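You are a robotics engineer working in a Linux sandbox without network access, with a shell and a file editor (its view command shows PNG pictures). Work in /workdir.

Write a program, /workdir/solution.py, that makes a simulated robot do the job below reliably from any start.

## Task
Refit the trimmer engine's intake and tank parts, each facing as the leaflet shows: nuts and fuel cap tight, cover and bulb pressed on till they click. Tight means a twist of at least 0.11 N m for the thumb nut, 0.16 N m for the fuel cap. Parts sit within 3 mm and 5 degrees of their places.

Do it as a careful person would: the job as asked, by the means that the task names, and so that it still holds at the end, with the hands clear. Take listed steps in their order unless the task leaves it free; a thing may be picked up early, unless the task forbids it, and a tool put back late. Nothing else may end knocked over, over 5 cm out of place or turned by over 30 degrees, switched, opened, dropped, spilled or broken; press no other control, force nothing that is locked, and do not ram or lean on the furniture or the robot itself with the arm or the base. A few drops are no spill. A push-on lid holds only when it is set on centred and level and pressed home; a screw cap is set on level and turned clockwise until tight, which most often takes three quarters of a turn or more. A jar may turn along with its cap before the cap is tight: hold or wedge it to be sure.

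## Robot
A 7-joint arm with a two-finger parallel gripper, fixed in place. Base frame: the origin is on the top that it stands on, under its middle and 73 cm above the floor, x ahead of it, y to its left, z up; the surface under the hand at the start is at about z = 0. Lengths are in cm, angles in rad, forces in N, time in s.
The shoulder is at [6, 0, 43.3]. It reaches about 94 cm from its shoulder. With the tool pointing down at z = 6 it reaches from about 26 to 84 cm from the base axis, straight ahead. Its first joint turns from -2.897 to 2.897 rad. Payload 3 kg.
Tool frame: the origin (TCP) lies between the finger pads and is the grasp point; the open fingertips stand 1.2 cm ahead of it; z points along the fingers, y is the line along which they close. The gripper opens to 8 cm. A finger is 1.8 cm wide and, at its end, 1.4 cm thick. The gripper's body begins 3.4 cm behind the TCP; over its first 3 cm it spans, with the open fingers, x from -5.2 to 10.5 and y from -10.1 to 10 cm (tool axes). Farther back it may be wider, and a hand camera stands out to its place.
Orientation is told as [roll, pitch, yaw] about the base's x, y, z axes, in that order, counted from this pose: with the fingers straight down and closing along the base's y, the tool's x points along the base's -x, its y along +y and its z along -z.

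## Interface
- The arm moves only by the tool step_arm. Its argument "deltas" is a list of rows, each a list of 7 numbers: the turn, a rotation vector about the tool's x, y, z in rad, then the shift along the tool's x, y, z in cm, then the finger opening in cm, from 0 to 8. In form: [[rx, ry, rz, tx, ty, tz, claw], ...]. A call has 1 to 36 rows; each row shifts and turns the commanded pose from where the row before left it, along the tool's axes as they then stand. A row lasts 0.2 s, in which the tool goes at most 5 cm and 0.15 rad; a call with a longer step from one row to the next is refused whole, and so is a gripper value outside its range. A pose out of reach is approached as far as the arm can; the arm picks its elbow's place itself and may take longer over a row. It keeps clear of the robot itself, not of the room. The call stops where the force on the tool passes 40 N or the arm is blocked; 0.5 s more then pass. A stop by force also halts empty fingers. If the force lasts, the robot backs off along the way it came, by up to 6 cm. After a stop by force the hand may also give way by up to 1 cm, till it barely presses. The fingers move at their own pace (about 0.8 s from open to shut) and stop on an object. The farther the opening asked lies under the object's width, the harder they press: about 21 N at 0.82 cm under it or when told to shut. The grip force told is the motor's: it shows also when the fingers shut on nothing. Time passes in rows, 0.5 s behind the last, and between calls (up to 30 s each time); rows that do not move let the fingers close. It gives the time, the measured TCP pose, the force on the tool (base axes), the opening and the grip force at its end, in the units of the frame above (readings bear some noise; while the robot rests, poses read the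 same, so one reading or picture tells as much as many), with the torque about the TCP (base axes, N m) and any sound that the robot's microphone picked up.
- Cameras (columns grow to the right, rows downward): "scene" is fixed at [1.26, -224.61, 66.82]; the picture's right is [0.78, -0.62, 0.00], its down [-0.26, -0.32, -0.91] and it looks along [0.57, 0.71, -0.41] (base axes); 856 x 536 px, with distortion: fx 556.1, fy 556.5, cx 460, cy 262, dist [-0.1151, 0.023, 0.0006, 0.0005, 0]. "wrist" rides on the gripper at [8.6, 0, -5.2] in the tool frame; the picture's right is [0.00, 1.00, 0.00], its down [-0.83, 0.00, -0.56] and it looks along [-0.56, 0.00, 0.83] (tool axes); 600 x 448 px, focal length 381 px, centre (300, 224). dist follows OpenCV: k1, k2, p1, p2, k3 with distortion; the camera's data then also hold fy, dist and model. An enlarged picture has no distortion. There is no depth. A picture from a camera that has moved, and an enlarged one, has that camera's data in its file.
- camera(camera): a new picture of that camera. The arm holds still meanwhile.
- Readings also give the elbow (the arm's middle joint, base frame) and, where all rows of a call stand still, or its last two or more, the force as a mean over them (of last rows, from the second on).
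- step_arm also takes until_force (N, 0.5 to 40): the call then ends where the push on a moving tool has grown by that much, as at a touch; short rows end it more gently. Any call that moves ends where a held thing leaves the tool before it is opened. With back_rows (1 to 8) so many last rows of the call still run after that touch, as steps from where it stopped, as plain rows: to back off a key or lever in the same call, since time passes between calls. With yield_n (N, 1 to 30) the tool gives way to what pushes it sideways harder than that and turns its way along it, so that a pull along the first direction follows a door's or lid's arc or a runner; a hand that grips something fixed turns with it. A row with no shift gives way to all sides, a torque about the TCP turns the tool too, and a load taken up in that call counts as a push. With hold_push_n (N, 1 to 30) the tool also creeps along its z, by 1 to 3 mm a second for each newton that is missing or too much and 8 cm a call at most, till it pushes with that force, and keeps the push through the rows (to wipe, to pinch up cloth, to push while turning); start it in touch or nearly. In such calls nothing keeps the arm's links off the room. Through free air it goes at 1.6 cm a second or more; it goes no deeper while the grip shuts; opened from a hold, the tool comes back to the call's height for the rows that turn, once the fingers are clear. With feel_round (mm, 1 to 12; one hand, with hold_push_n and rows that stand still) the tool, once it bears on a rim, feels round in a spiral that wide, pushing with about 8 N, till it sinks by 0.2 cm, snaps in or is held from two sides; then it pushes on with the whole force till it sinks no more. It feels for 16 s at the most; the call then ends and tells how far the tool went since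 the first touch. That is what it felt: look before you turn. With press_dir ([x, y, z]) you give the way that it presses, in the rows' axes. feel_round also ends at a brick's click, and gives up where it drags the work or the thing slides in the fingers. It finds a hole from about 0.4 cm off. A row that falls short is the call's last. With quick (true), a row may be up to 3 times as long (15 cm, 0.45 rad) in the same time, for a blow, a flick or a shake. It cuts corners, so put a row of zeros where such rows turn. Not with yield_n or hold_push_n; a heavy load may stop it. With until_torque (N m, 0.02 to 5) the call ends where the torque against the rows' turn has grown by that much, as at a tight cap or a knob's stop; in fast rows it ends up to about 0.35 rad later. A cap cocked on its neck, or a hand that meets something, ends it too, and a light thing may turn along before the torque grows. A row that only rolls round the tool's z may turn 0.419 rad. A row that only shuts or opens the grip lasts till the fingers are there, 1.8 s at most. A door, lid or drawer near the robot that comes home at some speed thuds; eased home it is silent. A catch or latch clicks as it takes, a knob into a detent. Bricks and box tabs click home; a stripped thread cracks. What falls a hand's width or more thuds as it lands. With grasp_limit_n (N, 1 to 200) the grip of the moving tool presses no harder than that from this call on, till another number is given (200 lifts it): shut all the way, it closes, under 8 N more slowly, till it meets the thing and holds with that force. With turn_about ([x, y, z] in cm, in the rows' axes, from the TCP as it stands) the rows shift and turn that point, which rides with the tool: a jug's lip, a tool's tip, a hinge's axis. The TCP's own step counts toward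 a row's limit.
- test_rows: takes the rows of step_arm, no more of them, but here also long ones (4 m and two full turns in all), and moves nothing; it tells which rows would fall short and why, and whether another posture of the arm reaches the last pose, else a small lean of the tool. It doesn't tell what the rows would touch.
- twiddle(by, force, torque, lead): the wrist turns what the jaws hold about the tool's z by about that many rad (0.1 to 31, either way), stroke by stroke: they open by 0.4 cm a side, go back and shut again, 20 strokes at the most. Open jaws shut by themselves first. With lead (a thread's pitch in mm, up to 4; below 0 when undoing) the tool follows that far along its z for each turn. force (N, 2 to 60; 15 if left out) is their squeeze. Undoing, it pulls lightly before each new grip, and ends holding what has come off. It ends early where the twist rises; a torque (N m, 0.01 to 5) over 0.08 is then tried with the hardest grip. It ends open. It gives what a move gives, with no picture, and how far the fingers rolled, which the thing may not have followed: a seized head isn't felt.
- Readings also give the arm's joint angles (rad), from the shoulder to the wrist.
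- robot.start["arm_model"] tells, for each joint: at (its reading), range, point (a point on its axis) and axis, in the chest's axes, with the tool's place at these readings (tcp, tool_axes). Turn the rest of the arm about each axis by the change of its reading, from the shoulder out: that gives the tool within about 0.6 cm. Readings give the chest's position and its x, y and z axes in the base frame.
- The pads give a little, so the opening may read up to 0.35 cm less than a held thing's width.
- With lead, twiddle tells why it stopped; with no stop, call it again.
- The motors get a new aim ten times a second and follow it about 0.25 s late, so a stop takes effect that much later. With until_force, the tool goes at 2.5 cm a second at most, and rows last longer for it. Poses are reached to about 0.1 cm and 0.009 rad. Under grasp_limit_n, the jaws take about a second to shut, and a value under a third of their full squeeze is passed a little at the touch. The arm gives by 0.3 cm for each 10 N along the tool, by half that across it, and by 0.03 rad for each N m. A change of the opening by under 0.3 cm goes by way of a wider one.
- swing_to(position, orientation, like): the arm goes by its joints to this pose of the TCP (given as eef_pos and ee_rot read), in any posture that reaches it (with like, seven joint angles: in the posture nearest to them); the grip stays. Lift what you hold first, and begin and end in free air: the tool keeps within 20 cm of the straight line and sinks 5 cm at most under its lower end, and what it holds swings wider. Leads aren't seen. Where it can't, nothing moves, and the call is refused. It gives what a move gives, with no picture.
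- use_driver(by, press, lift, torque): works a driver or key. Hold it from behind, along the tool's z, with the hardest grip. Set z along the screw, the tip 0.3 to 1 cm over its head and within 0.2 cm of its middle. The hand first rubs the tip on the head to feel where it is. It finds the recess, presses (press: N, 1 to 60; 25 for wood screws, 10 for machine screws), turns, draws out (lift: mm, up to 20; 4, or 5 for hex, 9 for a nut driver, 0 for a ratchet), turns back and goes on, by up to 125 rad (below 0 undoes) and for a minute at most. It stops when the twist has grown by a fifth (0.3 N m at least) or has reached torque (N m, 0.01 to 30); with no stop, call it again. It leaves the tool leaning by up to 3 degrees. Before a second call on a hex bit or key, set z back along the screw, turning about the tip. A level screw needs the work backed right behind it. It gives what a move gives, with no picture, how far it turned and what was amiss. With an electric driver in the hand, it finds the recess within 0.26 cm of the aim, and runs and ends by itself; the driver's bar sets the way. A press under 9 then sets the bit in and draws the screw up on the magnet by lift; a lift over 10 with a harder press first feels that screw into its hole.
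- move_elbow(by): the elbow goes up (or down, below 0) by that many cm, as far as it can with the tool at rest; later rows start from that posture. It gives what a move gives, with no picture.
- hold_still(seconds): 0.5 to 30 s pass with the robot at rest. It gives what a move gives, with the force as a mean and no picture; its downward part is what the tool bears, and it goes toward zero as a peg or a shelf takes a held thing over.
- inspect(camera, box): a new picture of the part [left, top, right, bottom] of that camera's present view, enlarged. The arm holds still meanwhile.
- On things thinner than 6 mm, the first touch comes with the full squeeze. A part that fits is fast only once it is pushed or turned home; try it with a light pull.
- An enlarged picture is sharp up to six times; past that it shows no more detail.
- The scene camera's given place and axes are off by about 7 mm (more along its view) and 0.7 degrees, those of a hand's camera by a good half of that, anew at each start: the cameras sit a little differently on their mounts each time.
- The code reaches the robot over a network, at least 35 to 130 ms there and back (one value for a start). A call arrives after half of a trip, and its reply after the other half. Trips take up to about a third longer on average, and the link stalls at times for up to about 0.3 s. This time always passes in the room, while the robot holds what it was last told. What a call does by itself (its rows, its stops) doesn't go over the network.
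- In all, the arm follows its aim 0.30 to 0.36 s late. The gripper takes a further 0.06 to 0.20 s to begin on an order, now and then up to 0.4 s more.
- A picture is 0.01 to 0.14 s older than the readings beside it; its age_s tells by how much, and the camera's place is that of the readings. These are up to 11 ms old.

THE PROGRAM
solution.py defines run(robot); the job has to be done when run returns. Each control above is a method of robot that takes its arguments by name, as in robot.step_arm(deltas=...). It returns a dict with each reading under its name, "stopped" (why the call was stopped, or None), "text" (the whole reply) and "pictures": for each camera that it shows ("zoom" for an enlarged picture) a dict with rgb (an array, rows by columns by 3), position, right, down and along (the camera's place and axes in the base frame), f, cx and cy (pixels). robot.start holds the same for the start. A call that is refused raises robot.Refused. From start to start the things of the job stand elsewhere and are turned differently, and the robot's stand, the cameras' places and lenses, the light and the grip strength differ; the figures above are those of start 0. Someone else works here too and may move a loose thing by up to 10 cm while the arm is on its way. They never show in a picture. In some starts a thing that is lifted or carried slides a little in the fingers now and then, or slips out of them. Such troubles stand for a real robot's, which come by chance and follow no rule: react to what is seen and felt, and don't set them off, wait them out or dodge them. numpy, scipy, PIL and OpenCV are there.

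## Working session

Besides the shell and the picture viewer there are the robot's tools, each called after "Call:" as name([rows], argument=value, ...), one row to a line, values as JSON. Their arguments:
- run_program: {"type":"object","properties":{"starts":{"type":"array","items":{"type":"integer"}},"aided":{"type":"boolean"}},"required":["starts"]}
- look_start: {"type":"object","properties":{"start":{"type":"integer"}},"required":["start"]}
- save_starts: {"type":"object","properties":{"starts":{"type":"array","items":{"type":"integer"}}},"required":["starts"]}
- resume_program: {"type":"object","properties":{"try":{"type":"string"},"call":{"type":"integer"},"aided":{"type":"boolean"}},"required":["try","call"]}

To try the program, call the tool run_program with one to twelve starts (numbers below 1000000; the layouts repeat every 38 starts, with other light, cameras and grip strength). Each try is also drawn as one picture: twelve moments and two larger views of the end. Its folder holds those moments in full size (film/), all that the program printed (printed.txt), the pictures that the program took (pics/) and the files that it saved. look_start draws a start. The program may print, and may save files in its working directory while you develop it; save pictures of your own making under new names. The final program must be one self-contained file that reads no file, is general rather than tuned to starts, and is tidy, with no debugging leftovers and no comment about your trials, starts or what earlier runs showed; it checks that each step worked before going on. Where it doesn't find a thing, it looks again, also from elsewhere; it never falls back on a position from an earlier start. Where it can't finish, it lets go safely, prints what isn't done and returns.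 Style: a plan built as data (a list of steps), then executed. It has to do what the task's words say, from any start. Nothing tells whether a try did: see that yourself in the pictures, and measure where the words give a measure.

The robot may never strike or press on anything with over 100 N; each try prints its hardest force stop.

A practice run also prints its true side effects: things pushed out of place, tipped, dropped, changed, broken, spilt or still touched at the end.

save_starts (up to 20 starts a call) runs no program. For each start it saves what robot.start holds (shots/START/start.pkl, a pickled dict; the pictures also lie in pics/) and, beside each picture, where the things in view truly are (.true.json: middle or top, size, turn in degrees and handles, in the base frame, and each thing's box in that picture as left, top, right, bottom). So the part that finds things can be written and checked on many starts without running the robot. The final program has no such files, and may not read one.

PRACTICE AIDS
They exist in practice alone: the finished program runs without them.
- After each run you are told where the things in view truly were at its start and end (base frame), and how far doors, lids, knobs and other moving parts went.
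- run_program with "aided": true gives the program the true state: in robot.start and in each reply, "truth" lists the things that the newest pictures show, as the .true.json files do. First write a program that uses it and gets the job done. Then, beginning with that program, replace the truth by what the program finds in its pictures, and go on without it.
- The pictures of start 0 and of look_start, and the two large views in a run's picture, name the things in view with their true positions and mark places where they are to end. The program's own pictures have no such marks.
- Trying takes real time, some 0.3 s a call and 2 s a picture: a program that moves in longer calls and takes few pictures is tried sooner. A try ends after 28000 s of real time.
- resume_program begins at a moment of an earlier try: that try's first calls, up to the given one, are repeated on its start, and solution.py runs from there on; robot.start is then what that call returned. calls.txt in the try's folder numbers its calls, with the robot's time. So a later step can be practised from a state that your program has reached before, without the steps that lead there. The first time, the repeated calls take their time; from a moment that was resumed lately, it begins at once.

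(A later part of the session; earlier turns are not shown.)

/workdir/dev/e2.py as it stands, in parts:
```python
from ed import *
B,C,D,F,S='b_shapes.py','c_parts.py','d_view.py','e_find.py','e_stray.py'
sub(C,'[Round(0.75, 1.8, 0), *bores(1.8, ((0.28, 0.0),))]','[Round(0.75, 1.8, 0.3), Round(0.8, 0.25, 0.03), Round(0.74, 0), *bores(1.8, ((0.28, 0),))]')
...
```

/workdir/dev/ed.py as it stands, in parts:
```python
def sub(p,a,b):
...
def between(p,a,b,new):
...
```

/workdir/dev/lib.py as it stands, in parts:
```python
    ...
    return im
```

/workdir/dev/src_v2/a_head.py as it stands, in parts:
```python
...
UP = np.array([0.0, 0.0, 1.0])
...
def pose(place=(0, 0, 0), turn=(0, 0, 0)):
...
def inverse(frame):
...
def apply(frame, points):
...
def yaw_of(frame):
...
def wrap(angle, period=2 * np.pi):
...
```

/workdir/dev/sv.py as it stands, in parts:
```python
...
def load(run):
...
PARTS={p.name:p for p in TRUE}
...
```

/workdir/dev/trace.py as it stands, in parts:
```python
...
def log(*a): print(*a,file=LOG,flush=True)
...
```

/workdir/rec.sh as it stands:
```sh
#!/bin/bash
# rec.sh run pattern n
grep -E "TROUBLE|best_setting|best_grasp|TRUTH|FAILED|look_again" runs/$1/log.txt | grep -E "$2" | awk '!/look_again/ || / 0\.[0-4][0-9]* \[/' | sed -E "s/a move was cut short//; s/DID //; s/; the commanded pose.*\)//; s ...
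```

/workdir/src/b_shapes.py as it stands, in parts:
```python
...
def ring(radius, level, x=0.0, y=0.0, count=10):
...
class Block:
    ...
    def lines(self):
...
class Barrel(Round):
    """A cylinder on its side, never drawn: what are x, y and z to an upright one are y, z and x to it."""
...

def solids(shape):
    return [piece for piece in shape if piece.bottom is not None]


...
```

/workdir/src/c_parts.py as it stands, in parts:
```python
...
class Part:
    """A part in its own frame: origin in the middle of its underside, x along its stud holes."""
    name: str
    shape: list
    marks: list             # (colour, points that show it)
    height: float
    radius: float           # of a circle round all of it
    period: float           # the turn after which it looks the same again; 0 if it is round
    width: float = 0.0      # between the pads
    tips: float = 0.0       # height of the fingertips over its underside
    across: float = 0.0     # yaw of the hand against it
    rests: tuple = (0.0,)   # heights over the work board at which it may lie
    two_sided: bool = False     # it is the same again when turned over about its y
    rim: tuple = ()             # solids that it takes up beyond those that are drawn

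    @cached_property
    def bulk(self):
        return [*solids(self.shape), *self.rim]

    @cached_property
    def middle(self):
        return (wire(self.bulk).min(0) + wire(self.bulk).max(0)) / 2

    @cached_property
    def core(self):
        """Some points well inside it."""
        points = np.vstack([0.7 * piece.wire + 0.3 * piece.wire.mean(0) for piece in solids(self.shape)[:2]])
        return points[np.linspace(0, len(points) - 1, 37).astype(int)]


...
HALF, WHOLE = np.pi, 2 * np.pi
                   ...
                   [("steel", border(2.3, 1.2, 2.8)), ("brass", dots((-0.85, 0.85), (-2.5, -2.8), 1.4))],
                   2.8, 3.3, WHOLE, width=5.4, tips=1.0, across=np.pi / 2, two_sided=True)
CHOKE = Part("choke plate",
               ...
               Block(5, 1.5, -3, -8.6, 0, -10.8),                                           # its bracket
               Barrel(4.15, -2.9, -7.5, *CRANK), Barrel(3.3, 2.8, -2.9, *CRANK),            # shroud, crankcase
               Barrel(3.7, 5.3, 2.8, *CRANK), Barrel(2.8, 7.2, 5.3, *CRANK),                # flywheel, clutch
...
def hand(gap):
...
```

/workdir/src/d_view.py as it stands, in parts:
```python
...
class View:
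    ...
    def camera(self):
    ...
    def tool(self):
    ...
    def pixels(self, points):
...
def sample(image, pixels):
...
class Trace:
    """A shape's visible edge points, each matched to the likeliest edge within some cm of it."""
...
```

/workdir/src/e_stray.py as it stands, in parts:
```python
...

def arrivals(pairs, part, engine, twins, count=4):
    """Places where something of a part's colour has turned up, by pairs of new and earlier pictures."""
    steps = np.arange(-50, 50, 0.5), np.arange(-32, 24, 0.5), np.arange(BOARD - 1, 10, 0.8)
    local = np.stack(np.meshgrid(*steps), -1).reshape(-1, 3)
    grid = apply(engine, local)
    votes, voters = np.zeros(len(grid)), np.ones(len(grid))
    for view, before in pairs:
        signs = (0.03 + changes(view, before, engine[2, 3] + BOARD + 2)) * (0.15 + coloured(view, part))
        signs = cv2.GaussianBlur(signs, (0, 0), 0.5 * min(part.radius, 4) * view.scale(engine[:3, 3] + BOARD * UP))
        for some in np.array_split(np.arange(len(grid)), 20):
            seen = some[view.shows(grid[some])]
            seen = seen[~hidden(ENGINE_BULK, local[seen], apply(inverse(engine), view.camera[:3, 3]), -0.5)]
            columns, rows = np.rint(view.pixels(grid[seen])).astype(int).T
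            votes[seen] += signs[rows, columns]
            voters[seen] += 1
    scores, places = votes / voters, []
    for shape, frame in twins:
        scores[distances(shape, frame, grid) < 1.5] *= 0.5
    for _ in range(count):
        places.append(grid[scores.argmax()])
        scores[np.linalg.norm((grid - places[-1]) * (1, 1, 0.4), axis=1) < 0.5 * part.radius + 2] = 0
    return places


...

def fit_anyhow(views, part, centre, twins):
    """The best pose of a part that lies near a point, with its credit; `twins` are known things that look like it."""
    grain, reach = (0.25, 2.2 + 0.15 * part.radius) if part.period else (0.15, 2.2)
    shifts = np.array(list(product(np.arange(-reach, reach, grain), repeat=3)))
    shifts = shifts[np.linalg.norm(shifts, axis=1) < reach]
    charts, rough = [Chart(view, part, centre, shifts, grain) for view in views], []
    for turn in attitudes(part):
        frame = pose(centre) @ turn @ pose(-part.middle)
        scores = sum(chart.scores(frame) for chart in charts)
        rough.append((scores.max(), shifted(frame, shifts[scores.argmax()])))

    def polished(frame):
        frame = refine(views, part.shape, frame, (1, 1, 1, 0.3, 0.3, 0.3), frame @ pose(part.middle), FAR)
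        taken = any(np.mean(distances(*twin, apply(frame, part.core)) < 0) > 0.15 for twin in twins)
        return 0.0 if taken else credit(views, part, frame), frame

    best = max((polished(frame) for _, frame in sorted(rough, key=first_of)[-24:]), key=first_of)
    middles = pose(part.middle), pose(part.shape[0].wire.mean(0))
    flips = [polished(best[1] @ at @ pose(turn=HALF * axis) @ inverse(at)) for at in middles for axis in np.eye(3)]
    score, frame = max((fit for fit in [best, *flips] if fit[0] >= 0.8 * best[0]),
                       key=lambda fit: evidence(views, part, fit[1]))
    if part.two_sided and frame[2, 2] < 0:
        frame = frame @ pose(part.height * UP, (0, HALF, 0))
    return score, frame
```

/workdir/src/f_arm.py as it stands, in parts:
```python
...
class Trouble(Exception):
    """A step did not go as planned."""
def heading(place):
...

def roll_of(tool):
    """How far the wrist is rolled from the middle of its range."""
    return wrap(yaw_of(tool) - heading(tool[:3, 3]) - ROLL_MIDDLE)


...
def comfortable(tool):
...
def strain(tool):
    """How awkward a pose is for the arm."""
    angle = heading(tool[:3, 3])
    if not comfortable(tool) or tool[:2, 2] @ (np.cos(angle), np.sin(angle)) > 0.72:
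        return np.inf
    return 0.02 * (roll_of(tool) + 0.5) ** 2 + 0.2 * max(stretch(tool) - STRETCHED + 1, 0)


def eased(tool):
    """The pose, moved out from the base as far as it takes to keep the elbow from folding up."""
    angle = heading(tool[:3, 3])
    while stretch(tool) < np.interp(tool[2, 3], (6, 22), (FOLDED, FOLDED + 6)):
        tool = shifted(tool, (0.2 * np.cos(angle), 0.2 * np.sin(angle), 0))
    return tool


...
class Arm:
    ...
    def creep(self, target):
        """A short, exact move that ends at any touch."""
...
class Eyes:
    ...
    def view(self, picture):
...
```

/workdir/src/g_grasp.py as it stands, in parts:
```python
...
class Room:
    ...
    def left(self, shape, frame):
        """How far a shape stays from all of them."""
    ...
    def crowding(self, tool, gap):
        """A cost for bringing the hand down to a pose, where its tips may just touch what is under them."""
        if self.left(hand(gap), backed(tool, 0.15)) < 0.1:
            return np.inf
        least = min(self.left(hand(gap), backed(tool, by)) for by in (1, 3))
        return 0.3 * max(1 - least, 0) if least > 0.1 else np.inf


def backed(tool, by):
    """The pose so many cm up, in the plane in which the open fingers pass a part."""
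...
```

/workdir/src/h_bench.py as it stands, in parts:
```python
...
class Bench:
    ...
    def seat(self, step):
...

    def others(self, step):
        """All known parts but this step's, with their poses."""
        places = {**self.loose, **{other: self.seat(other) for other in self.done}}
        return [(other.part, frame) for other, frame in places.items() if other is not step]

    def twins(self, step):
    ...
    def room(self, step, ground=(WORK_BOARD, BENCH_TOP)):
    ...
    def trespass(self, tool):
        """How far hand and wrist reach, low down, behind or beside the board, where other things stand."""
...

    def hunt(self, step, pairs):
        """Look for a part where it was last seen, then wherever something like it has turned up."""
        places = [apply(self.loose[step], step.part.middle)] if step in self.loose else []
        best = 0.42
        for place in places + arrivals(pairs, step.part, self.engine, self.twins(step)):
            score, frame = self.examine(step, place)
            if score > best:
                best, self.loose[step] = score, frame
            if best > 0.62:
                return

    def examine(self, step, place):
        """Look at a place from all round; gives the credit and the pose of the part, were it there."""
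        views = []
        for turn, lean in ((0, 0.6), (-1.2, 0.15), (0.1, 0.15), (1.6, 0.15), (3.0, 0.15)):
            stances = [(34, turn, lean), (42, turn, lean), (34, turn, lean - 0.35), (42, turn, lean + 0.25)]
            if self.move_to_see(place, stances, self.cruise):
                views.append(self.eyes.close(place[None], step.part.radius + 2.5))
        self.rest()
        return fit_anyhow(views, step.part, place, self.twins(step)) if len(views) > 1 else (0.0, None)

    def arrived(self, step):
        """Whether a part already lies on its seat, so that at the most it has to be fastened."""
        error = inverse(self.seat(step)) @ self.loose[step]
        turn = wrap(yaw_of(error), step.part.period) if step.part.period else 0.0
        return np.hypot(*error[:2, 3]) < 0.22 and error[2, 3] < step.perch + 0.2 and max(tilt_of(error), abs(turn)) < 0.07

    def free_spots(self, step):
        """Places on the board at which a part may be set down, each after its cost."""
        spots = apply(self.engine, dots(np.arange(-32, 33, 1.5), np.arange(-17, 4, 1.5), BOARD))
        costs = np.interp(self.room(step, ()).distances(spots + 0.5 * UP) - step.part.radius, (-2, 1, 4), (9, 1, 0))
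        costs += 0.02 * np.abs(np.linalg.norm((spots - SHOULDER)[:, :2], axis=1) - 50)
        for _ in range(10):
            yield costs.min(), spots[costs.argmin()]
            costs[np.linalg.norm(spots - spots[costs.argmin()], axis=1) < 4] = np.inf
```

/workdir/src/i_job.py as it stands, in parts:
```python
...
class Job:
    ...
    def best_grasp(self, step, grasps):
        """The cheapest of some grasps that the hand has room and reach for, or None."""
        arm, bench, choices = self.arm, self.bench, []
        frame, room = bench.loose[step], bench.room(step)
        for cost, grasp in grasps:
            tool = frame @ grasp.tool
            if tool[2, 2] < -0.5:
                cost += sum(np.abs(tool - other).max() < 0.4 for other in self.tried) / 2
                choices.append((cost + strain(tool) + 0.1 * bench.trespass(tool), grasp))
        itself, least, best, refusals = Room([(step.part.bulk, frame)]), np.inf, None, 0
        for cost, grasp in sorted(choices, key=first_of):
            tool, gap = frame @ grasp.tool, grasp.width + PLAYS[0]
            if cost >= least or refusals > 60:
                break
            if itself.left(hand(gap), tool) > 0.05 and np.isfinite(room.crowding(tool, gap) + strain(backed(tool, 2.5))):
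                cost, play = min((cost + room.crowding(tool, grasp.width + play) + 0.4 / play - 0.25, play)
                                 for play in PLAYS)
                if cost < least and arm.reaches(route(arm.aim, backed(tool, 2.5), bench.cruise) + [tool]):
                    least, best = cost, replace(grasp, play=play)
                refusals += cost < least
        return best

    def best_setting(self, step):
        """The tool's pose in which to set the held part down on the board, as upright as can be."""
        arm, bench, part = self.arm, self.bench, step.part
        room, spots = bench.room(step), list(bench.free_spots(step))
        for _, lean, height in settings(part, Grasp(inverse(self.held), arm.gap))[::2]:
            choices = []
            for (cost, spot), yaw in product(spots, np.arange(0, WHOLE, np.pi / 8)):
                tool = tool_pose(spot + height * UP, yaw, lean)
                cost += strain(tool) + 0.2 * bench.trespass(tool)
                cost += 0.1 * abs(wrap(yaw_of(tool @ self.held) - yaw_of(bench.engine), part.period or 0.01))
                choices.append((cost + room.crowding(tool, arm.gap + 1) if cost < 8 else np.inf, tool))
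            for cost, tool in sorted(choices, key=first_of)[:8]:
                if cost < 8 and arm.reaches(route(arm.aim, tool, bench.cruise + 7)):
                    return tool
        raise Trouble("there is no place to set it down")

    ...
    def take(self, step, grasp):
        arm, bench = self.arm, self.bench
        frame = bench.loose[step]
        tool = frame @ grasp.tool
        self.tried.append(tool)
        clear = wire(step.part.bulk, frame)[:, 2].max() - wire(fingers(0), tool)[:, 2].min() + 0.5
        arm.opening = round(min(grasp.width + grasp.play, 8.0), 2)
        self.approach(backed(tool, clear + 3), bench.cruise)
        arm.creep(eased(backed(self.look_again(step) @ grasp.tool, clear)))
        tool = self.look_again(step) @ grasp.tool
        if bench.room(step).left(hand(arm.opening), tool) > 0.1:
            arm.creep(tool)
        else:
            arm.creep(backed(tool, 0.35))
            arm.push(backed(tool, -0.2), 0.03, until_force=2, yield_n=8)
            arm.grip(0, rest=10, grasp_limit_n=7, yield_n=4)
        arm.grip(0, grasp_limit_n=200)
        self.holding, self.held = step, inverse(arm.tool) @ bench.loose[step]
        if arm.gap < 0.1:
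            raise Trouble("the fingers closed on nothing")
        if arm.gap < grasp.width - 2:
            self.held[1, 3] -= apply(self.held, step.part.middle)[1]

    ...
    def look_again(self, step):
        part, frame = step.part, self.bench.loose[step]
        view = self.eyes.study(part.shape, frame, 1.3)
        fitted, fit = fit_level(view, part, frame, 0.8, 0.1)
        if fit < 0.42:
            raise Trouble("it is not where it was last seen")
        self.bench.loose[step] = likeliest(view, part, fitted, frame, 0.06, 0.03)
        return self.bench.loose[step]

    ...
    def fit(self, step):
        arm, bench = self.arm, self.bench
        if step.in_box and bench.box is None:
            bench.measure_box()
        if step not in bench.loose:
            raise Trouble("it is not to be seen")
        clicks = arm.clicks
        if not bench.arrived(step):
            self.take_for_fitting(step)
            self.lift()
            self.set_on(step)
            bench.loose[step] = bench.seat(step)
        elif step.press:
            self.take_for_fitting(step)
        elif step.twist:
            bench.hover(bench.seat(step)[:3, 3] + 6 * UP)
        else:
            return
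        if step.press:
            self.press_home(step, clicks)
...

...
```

View /workdir/pics/m.png

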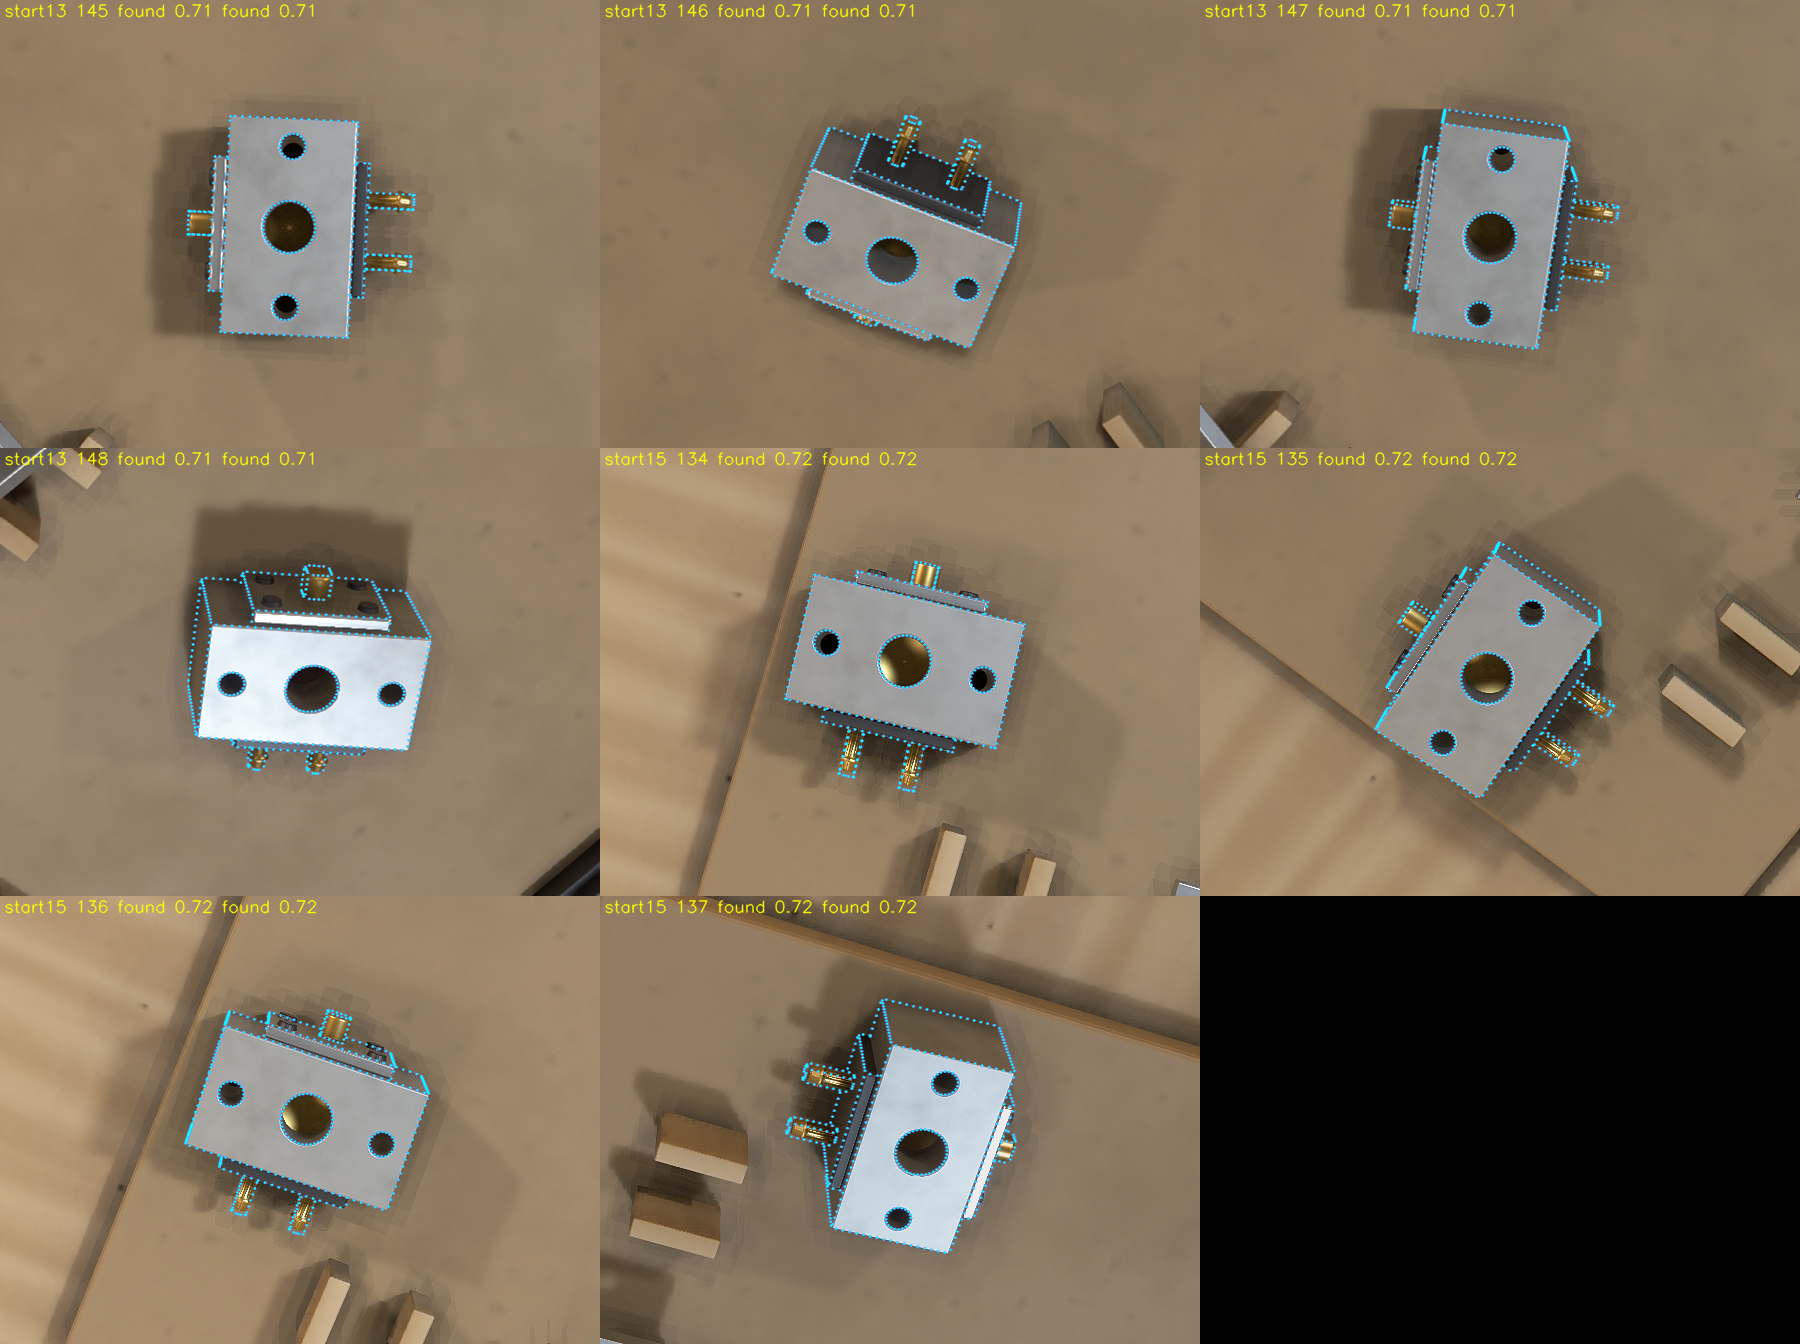

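```bash
cd /workdir/dev && cat sv.py | head -40 && cat > /tmp/c.py <<'E'
from sv import *
ims=[]
for run,ns in (('031_start13',range(145,150)),('031_start19',range(342,347)),('031_start15',range(134,139)),('031_start8',range(1182,1187))):
    r=load(run); row=[]
    for n in ns:
        xs=[x for x in r.rec if x[2]==n and x[1] in PARTS]; f=xs[-1][4]; v=r.view(n)
        # rectify on top plane
        g=np.stack(np.meshgrid(np.linspace(-1,1,240),np.linspace(-1,1,240),2.8),-1)[:,:,0]
        im=sample(v.rgb,v.pixels(apply(f,g))); im=np.uint8(255*(im/255)**.6)
        eye=apply(inverse(f),v.camera[:3,3])-(0,0,2.8); s=eye[:2]/eye[2]
        for d,c in ((0.8,(255,0,0)),(1.4,(0,255,0)),(2.0,(0,100,255))):
            for p in ring(0.65,0,count=24)[:,:2]+s*d:
                if np.hypot(*p)<.65: cv2.circle(im,tuple(np.int32((p+1)*119.5)),1,c,-1)
        cv2.putText(im,f'{np.linalg.norm(s):.2f}',(3,15),0,.5,(255,0,0))
        row.append(im)
    ims.append(np.hstack(row))
cv2.imwrite('/workdir/pics/m.png',np.vstack(ims)[...,::-1])
E
PYTHONPATH=. python3 /tmp/c.py
```

```text
from lib import *
E0=upright((46.15,20.3,11),np.pi/4)
TRUE={GASKET:[(38.01,-14.99,3.0)],SPACER:[(37.47,0.01,1.2)],CARBURETTOR:[(28.96,-7.78,1.2)],CHOKE:[(43.19,-9.84,3.0)],AIR_BOX:[(25.45,4.25,1.2)],FILTER:[(68.92,30.76,1.2)],NUT:[(73.17,20.17,1.2),(77.4,24.4,1.2)],COVER:[(61.49,38.88,1.2)],STRAINER:[(83.4,30.43,1.2)],CAP:[(77.82,38.23,1.2)],BULB:[(71.07,44.94,1.2)],ENGINE:[(46.15,20.3,11)]}
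def mkview(p,lens):
    return View(dict(p,rgb=cv2.imdecode(p['rgb'],1)),lens,p['gap'])
def load_sv(f):
    P=pickle.load(open(f,'rb')); lens=Lens(); vs=[mkview(p,lens) for p in P]; lens.compare([(p['tool'],v.told) for p,v in zip(P,vs)]); return vs
SV={f.split('/')[-2]:f for f in sorted(glob.glob('/workdir/runs/*/sv.pkl'))}
def load(run):
    REC,PICS,L,engine,*rest=pickle.load(open(f'/workdir/runs/{run}/rec.pkl','rb')); lens=Lens(); lens.__dict__.update(L)
    class R: pass
    r=R(); r.rec,r.pics,r.lens,r.engine=REC,PICS,lens,engine; r.view=lambda n:mkview(pic(run,PICS[n]),lens); return r
def pic(run,p):
    if isinstance(p,dict): return p
    f=open(f'/workdir/runs/{run}/pics.pkl','rb'); f.seek(p); return pickle.load(f)
PARTS={p.name:p for p in TRUE}
def sheet(ims,cols=3):
    ims=ims+[0*ims[0]]*(-len(ims)%cols)
    cv2.imwrite('/workdir/pics/m.png',np.vstack([np.hstack(ims[i:i+cols]) for i in range(0,len(ims),cols)])[...,::-1])Traceback (most recent call last):
  File "/tmp/c.py", line 1, in <module>
    from sv import *
  File "/workdir/dev/sv.py", line 1, in <module>
    from lib import *
  File "/workdir/dev/lib.py", line 4, in <module>
    exec(''.join(open(f).read() for f in sorted(glob.glob('/workdir/src/*.py'))))
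    ~~~~^^^^^^^^^^^^^^^^^^^^^^^^^^^^^^^^^^^^^^^^^^^^^^^^^^^^^^^^^^^^^^^^^^^^^^^^^
  File "<string>", line 10, in <module>
ModuleNotFoundError: No module named 'cv2'
```

View /workdir/pics/m.png

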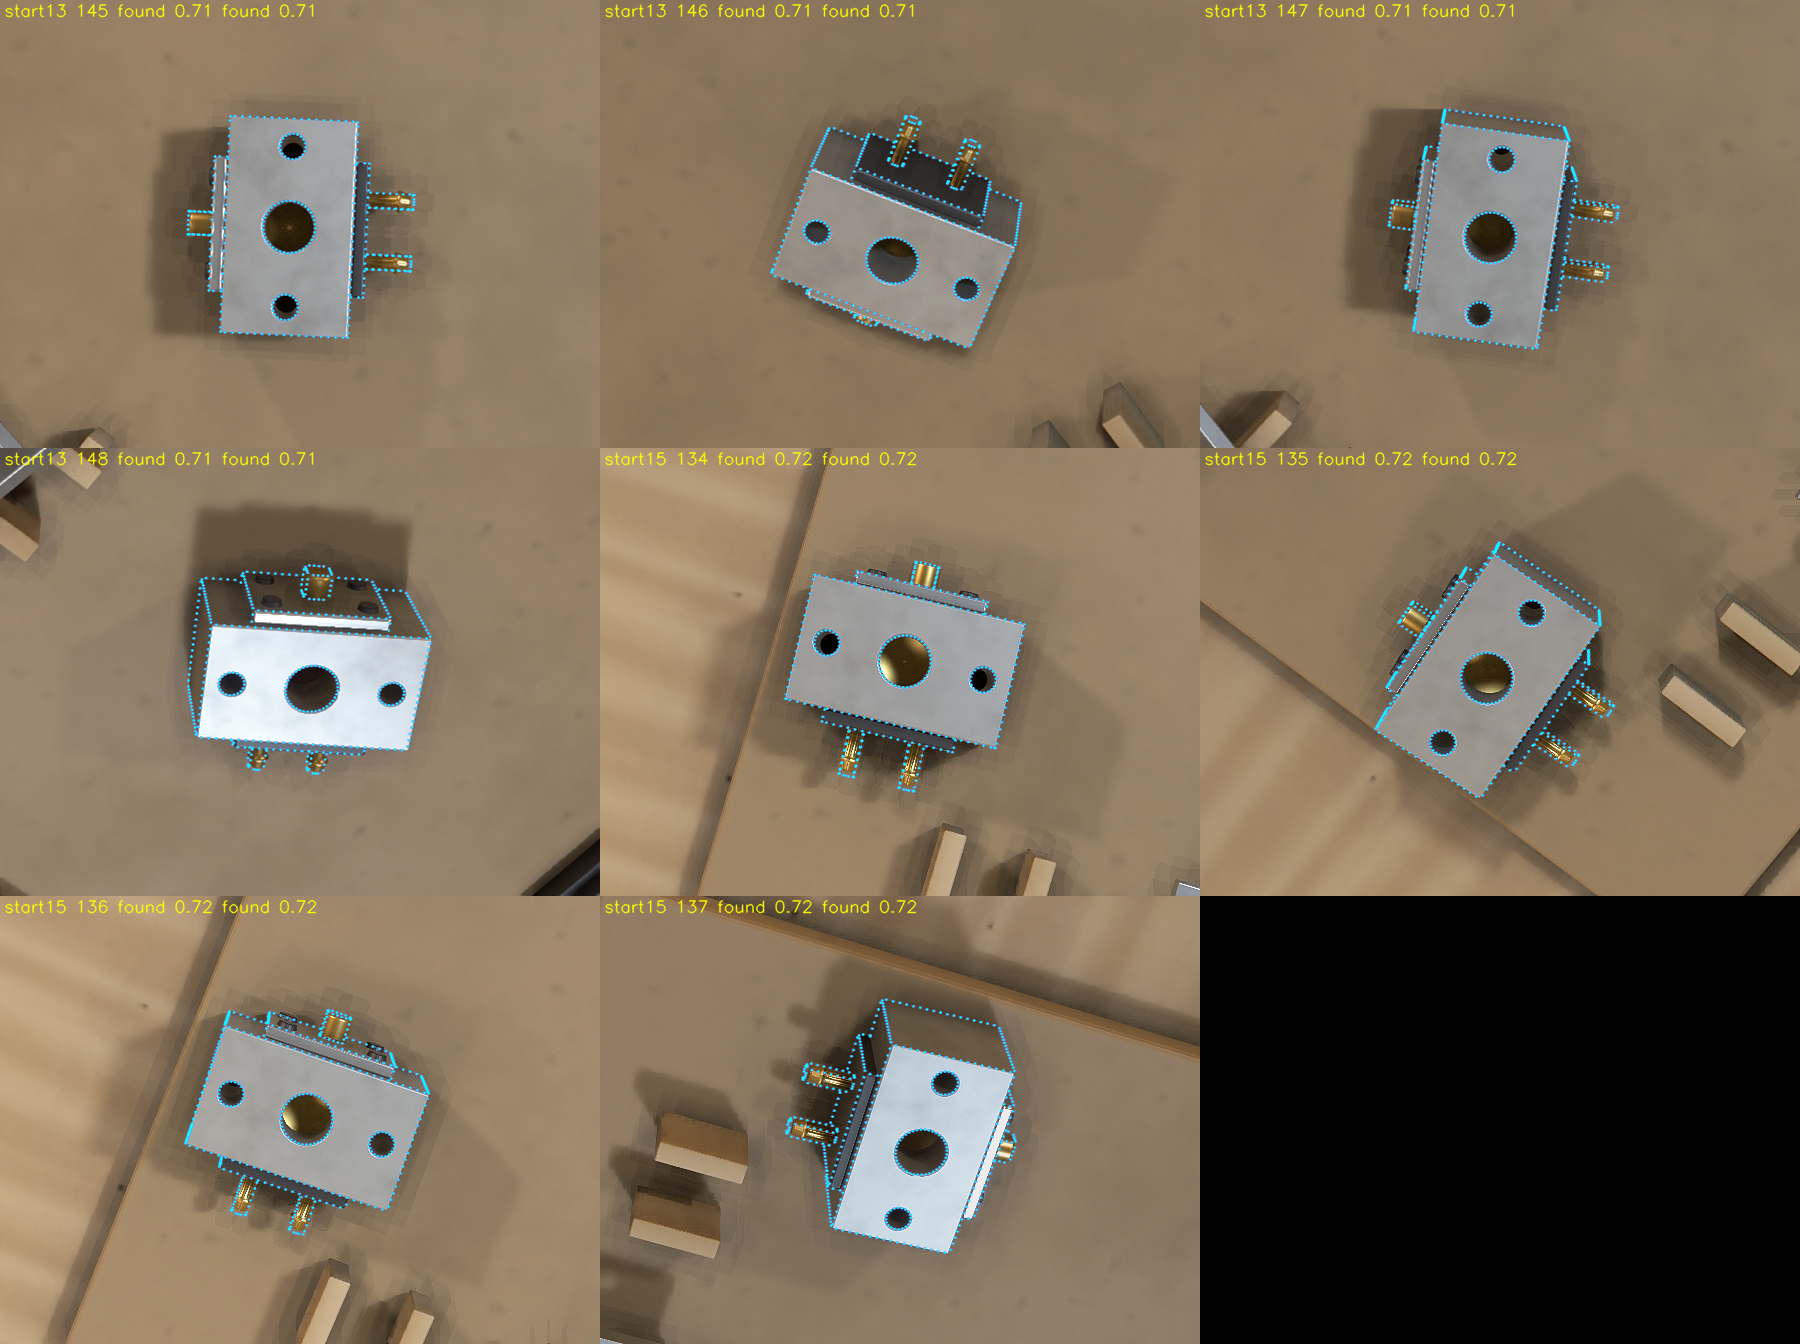

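```bash
cd /workdir/dev && cp /tmp/c.py c1.py && python3 c1.py && echo ok
```

```text
ok
```

View /workdir/pics/m.png

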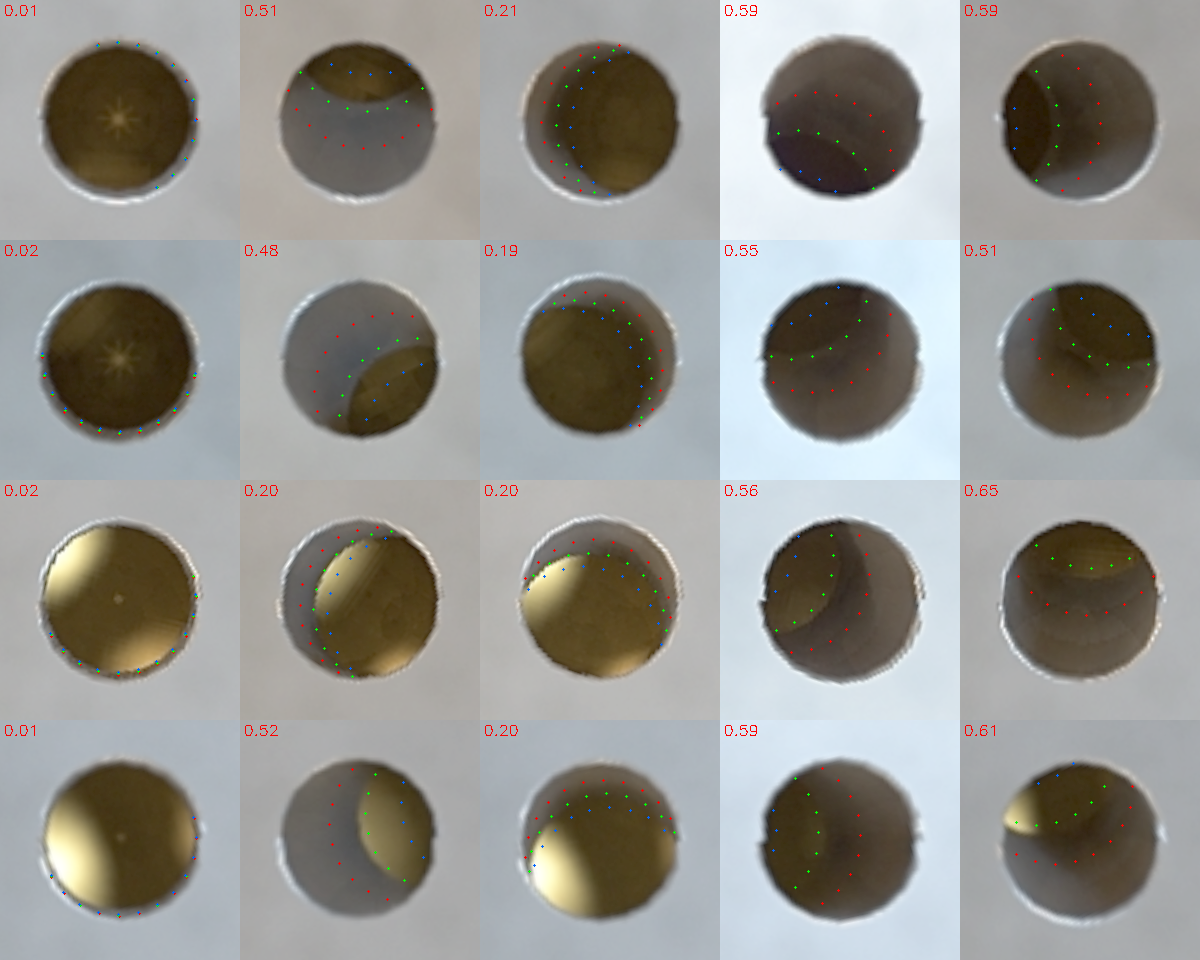

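```bash
cd /workdir/dev && cat > c2.py <<'E'
from sv import *
import re
@dataclass
class Sunk(Round):
    mouths: tuple = ()
    def edges(self, eye):
        rows = super().edges(eye)
        rays = eye - rows[:, :3]
        exits = rows[:, :3] + rays * (np.clip(eye[2], *self.mouths) - self.top) / rays[:, 2:]
        return rows[np.hypot(exits[:, 0] - self.x, exits[:, 1] - self.y) < self.radius - 0.15]
L=np.arange(1.1,1.75,0.05); print(' '*38,' '.join(f'{l:4.2f}' for l in L))
for f in sorted(glob.glob('/workdir/runs/0[23]*/log.txt')):
    run=f.split('/')[-2]; lines=[l for l in open(f) if ('DID examine carb' in l or l.startswith("TRUTH [('carb"))]
    if not lines: continue
    try: r=load(run)
    except Exception: continue
    for i,l in enumerate(lines):
        m=re.search(r'credit ([0-9.]+).*tilt (\d+) pic (\d+)',l)
        if not m or float(m[1])<.5: continue
        n=int(m[3]); fr=[x for x in r.rec if x[2]==n and x[0]=='found']
        if not fr: continue
        fr=fr[-1][4]; vs=[r.view(k) for k in range(n-4,n+1)]
        t=next((re.search(r"\], ([0-9.]+|None),",x)[1] for x in lines[i:] if x.startswith('TRUTH')),'?')
        print(f'{run:12} {n:5} tilt {m[2]:3} true {t:5}',' '.join(f'{sum(Trace(v,[Sunk(0.65,z,mouths=(0,2.8))],fr,0.05).weights.sum() for v in vs):4.0f}' for z in L))
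E
python3 c2.py
```

```text
                                       1.10 1.15 1.20 1.25 1.30 1.35 1.40 1.45 1.50 1.55 1.60 1.65 1.70
031_start0     134 tilt 0   true 0        1    0    0    1    1    3    8   14   18   17   13    9    7
031_start13    149 tilt 1   true 180      7   10   17   24   23   18   12    9    5    3    4    5    7
031_start15    138 tilt 0   true 0        5    4    5    7    9   12   17   23   25   21   13    9    8
031_start15    197 tilt 0   true 0        1    1    1    2    4    8   17   25   26   21   13    7    8
031_start19    299 tilt 1   true 180      0    0    0    0    0    0    0    0    0    0    0    0    0
031_start19    346 tilt 0   true 180      7   11   18   24   24   18   10    6    5    7    9   10    9
031_start8    1113 tilt 90  true 90       0    0    0    0    0    0    0    0    0    0    0    0    0
031_start8    1186 tilt 0   true 0        2    2    3    3    3    4    5   12   18   16   10    6    7
```

```bash
cd /workdir && cp -r src dev/src_v3 && cd dev && cat > e_now.py <<'E'
from ed import *
sub('b_shapes.py','''def solids(shape):''','''@dataclass
class Flap(Round):
    """A flat circle down in a bore of its own width, drawn as far as it shows through the bore's ends."""
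    ends: tuple = ()

    def edges(self, eye):
        rows = super().edges(eye)
        rays = eye - rows[:, :3]
        exits = rows[:, :3] + rays * (np.clip(eye[2], *self.ends) - self.top) / rays[:, 2:]
        return rows[np.hypot(exits[:, 0] - self.x, exits[:, 1] - self.y) < self.radius - 0.15]


def solids(shape):''')
sub('c_parts.py','''    rim: tuple = ()             # solids that it takes up beyond those that are drawn
''','''    inside: tuple = ()          # what alone tells its two sides apart
    rim: tuple = ()             # solids that it takes up beyond those that are drawn
''')
sub('c_parts.py','across=np.pi / 2, two_sided=True)','across=np.pi / 2, inside=(Flap(0.65, 1.52, ends=(0, 2.8)),))')
sub('e_stray.py','def arrivals(pairs, part, engine, twins, count=4):','def arrivals(pairs, part, engine, twins, count=8):')
sub('e_stray.py','''def fit_anyhow(views, part, centre, twins):
    """The best pose of a part that lies near a point, with its credit; `twins` are known things that look like it."""
''','''def right_way_up(views, part, frame, last):
    """Settle which side is which of a part that looks the same turned over; `last` is its last known pose."""
    def merit(one):
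        if not part.inside:
            return one[2, 2]
        return sum(Trace(view, part.inside, one, 0.05).weights.sum() for view in views) + 2.5 * one[:3, 2] @ last[:3, 2]

    return max(frame, frame @ pose(part.height * UP, (0, HALF, 0)), key=merit)


def fit_anyhow(views, part, centre, twins, last):
    """The best pose of a part that lies near a point, with its credit; `twins` are known things that look like it."""
''')
sub('e_stray.py','''    if part.two_sided and frame[2, 2] < 0:
        frame = frame @ pose(part.height * UP, (0, HALF, 0))
    return score, frame
''','''    return score, right_way_up(views, part, frame, last) if part.two_sided or part.inside else frame
''')
between(H,'    def hunt(','    def examine(','''    def hunt(self, step, pairs):
        """Look for a part where it was last seen, then wherever something like it has turned up."""
        places = [apply(self.loose[step], step.part.middle)] if step in self.loose else []
        best = 0.0, None
        for rank, place in enumerate(places + arrivals(pairs, step.part, self.engine, self.twins(step))):
            best = max(best, self.examine(step, place), key=first_of)
            if best[0] > (0.62 if rank < 4 else 0.42):
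                break
        if best[0] > 0.3:
            self.loose[step] = best[1]
        else:
            self.loose.pop(step, None)

''')
sub(H,'''        return fit_anyhow(views, step.part, place, self.twins(step)) if len(views) > 1 else (0.0, None)
''','''        if len(views) < 2:
            return 0.0, None
        return fit_anyhow(views, step.part, place, self.twins(step), self.loose.get(step, np.eye(4)))
''')
sub(H,'''    def others(self, step):''','''    def where(self, step):
        if step not in self.loose:
            raise Trouble("it is not to be seen")
        return self.loose[step]

    def others(self, step):''')
sub(H,'error = inverse(self.seat(step)) @ self.loose[step]','error = inverse(self.seat(step)) @ self.where(step)')
sub(H,'costs += 0.02 * np.abs(','costs += 0.04 * np.abs(')
sub(J,'''        if step not in bench.loose:
            raise Trouble("it is not to be seen")
''','')
sub(J,'frame, room = bench.loose[step], bench.room(step)','frame, room = bench.where(step), bench.room(step)')
sub(J,'''        """The tool's pose in which to set the held part down on the board, as upright as can be."""
''','''        """The tool's pose in which to set the held part down on the board, as upright as can be.

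        If it still leans, it is best righted later with its top towards the arm.
        """
''')
sub(J,'''                cost += strain(tool) + 0.2 * bench.trespass(tool)
                cost += 0.1 * abs(wrap(yaw_of(tool @ self.held) - yaw_of(bench.engine), part.period or 0.01))
''','''                frame = tool @ self.held
                cost += strain(tool) + 0.2 * bench.trespass(tool) + 0.6 * frame[:3, 2] @ outward(spot)
                cost += 0.1 * abs(wrap(yaw_of(frame) - yaw_of(bench.engine), part.period or 0.01))
''')
sub(A,'''def roll_of(tool):''','''def outward(place):
    return np.array([np.cos(heading(place)), np.sin(heading(place)), 0.0])


def roll_of(tool):''')
sub(A,'''    angle = heading(tool[:3, 3])
    if not comfortable(tool) or tool[:2, 2] @ (np.cos(angle), np.sin(angle)) > 0.72:''','''    if not comfortable(tool) or tool[:3, 2] @ outward(tool[:3, 3]) > 0.72:''')
sub(A,'''    angle = heading(tool[:3, 3])
    while''','''    while''')
sub(A,'(0.2 * np.cos(angle), 0.2 * np.sin(angle), 0))','0.2 * outward(tool[:3, 3]))')
sub(G,'''        if self.left(hand(gap), backed(tool, 0.15)) < 0.1:
            return np.inf
''','''        lowest = self.left(hand(gap), backed(tool, 0.3))
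        if lowest < 0.1:
            return np.inf
''')
sub(G,'return 0.3 * max(1 - least, 0) if','return 0.3 * max(1 - least, 0) + 3 * max(0.25 - lowest, 0) if')
sub(J,'arm.creep(backed(tool, 0.35))','arm.creep(backed(tool, 0.6))')
sub(J,'''        if fit < 0.42:
''','''        if fit < (0.3 if np.linalg.norm(fitted[:3, 3] - frame[:3, 3]) < 0.2 else 0.42):
''')
sub('c_parts.py','Barrel(3.3, 2.8, -2.9','Barrel(3.6, 2.8, -2.9')
E
python3 e_now.py && grep -n "fit_anyhow" *.py | cut -c1-200; cd ..; awk 'length>120{print FILENAME": "FNR}' src/*.py; ./rec.sh 031_start0 "nut" 24; echo; ./rec.sh 031_start11 "nut" 12
```

```text
e1.py:228:def fit_anyhow(views, part, centre, twins):
e2.py:52:sub(S,'''def fit_anyhow(''','''def evidence(views, part, frame):
e2.py:57:def fit_anyhow(''')
e_now.py:21:sub('e_stray.py','''def fit_anyhow(views, part, centre, twins):
e_now.py:33:def fit_anyhow(views, part, centre, twins, last):
e_now.py:55:sub(H,'''        return fit_anyhow(views, step.part, place, self.twins(step)) if len(views) > 1 else (0.0, None)
e_now.py:58:        return fit_anyhow(views, step.part, place, self.twins(step), self.loose.get(step, np.eye(4)))
f3.py:9:    s,f=fit_anyhow([r.view(k) for k in d['close']],part,P[k],[])
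src/h_bench.py: 189
src/i_job.py: 42
grasp nut  w1.50 play1.6 [77.5,24.4,3.2] yaw0.52 roll-0.00 lean-0.00
grasp nut  w1.50 play1.6 [73.2,20.1,3.2] yaw0.52 roll0.00 lean0.00
TROUBLE set_on nut  (fumbled) call 581
TRUTH [(113,[0.0,-0.3,6.6]),(0,[2.0,-0.0,6.7])] ~ [47.01,19.5,18.01] yaw 132 tilt 113
grasp nut  w2.22 play1.6 [45.6,19.9,18.5] yaw0.26 roll0.00 lean-0.00
setting nut  [46.2,-3.7,3.4] yaw-0.79 roll-0.00 lean0.90 part [45.81,-4.39,1.99] yaw 87 tilt 84
TRUTH [(90,[-16.9,-16.8,-9.0]),(0,[2.0,-0.0,6.7])] ~ [45.92,-4.33,1.98] yaw 80 tilt 89
grasp nut  w1.50 play1.6 [46.2,-2.8,2.7] yaw1.39 roll-0.00 lean0.40
setting nut  [41.9,-1.6,3.3] yaw0.39 roll-0.00 lean-0.45 part [41.49,-1.81,1.7] yaw 24 tilt 41
TRUTH [(90,[-17.6,-12.8,-9.0]),(0,[2.0,-0.0,6.7])] ~ [41.99,-1.55,2.02] yaw 23 tilt 90
grasp nut  w1.55 play1.6 [43.0,-1.1,2.7] yaw0.40 roll-0.00 lean0.20
setting nut  [41.9,-1.6,2.9] yaw0.39 roll-0.00 lean-0.45 part [41.52,-1.83,1.82] yaw 23 tilt 53
TRUTH [(90,[-17.7,-12.8,-9.0]),(0,[2.0,-0.0,6.7])] ~ [41.91,-1.6,1.97] yaw -155 tilt 90
grasp nut  w1.50 play1.6 [43.4,-0.9,2.6] yaw0.44 roll0.00 lean0.30
setting nut  [41.9,-1.6,3.4] yaw0.39 roll0.00 lean-0.50 part [41.3,-1.89,1.73] yaw -157 tilt 44
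TRUTH [(90,[-17.9,-12.8,-9.0]),(0,[2.0,-0.0,6.7])] ~ [41.77,-1.72,1.98] yaw -158 tilt 90
TROUBLE fit nut it does not come to lie as it should call 1143
TRUTH [(90,[-17.9,-12.8,-9.0]),(0,[2.0,-0.0,6.7])] ~ [41.77,-1.74,2.01] yaw -158 tilt 90
grasp nut  w1.60 play1.6 [42.3,-1.5,2.8] yaw0.38 roll0.00 lean0.30
setting nut  [41.9,-1.6,2.9] yaw0.39 roll-0.00 lean-0.45 part [41.97,-1.57,1.77] yaw -157 tilt 48
TRUTH [(90,[-17.2,-13.1,-9.0]),(0,[2.0,-0.0,6.7])] ~ [42.48,-1.4,2.03] yaw 22 tilt 90
grasp nut  w1.50 play1.6 [43.9,-0.8,2.7] yaw0.39 roll-0.00 lean0.20
setting nut  [41.9,-1.6,3.3] yaw0.39 roll-0.00 lean-0.45 part [41.15,-1.94,1.82] yaw 23 tilt 53
TRUTH [(90,[-17.9,-12.8,-9.0]),(0,[2.0,-0.0,6.7])] ~ [41.64,-1.73,2.0] yaw 22 tilt 90

grasp nut  w1.50 play1.6 [77.4,24.4,3.2] yaw0.52 roll-0.00 lean-0.00
grasp nut  w1.50 play1.6 [73.2,20.1,3.2] yaw0.52 roll0.00 lean0.00
TROUBLE set_on nut  (fumbled) call 520
TRUTH [(0,[9.5,-10.5,-7.7]),(0,[2.0,-0.0,6.7])] ~ [60.31,19.56,2.37] yaw -85 tilt 1
grasp nut  w7.50 play1.6 [60.4,22.6,4.6] yaw0.26 roll0.00 lean0.60
SEE look_again nut pic 252 0.41 [60.298 19.56   2.363] yaw -84.9 tilt 0.5
TROUBLE take nut it is not where it was last seen call 704
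TRUTH [(0,[9.5,-10.5,-7.7]),(0,[2.0,-0.0,6.7])] ~ [60.32,19.57,2.38] yaw -43 tilt 0
grasp nut  w7.50 play1.6 [59.7,22.6,4.7] yaw0.52 roll0.00 lean0.60
SEE look_again nut pic 314 0.43 [60.297 19.538  2.383] yaw -42.5 tilt 0.2
SEE look_again nut pic 315 0.37 [60.307 19.552  2.388] yaw -42.5 tilt 0.2
TROUBLE take nut it is not where it was last seen call 886
```

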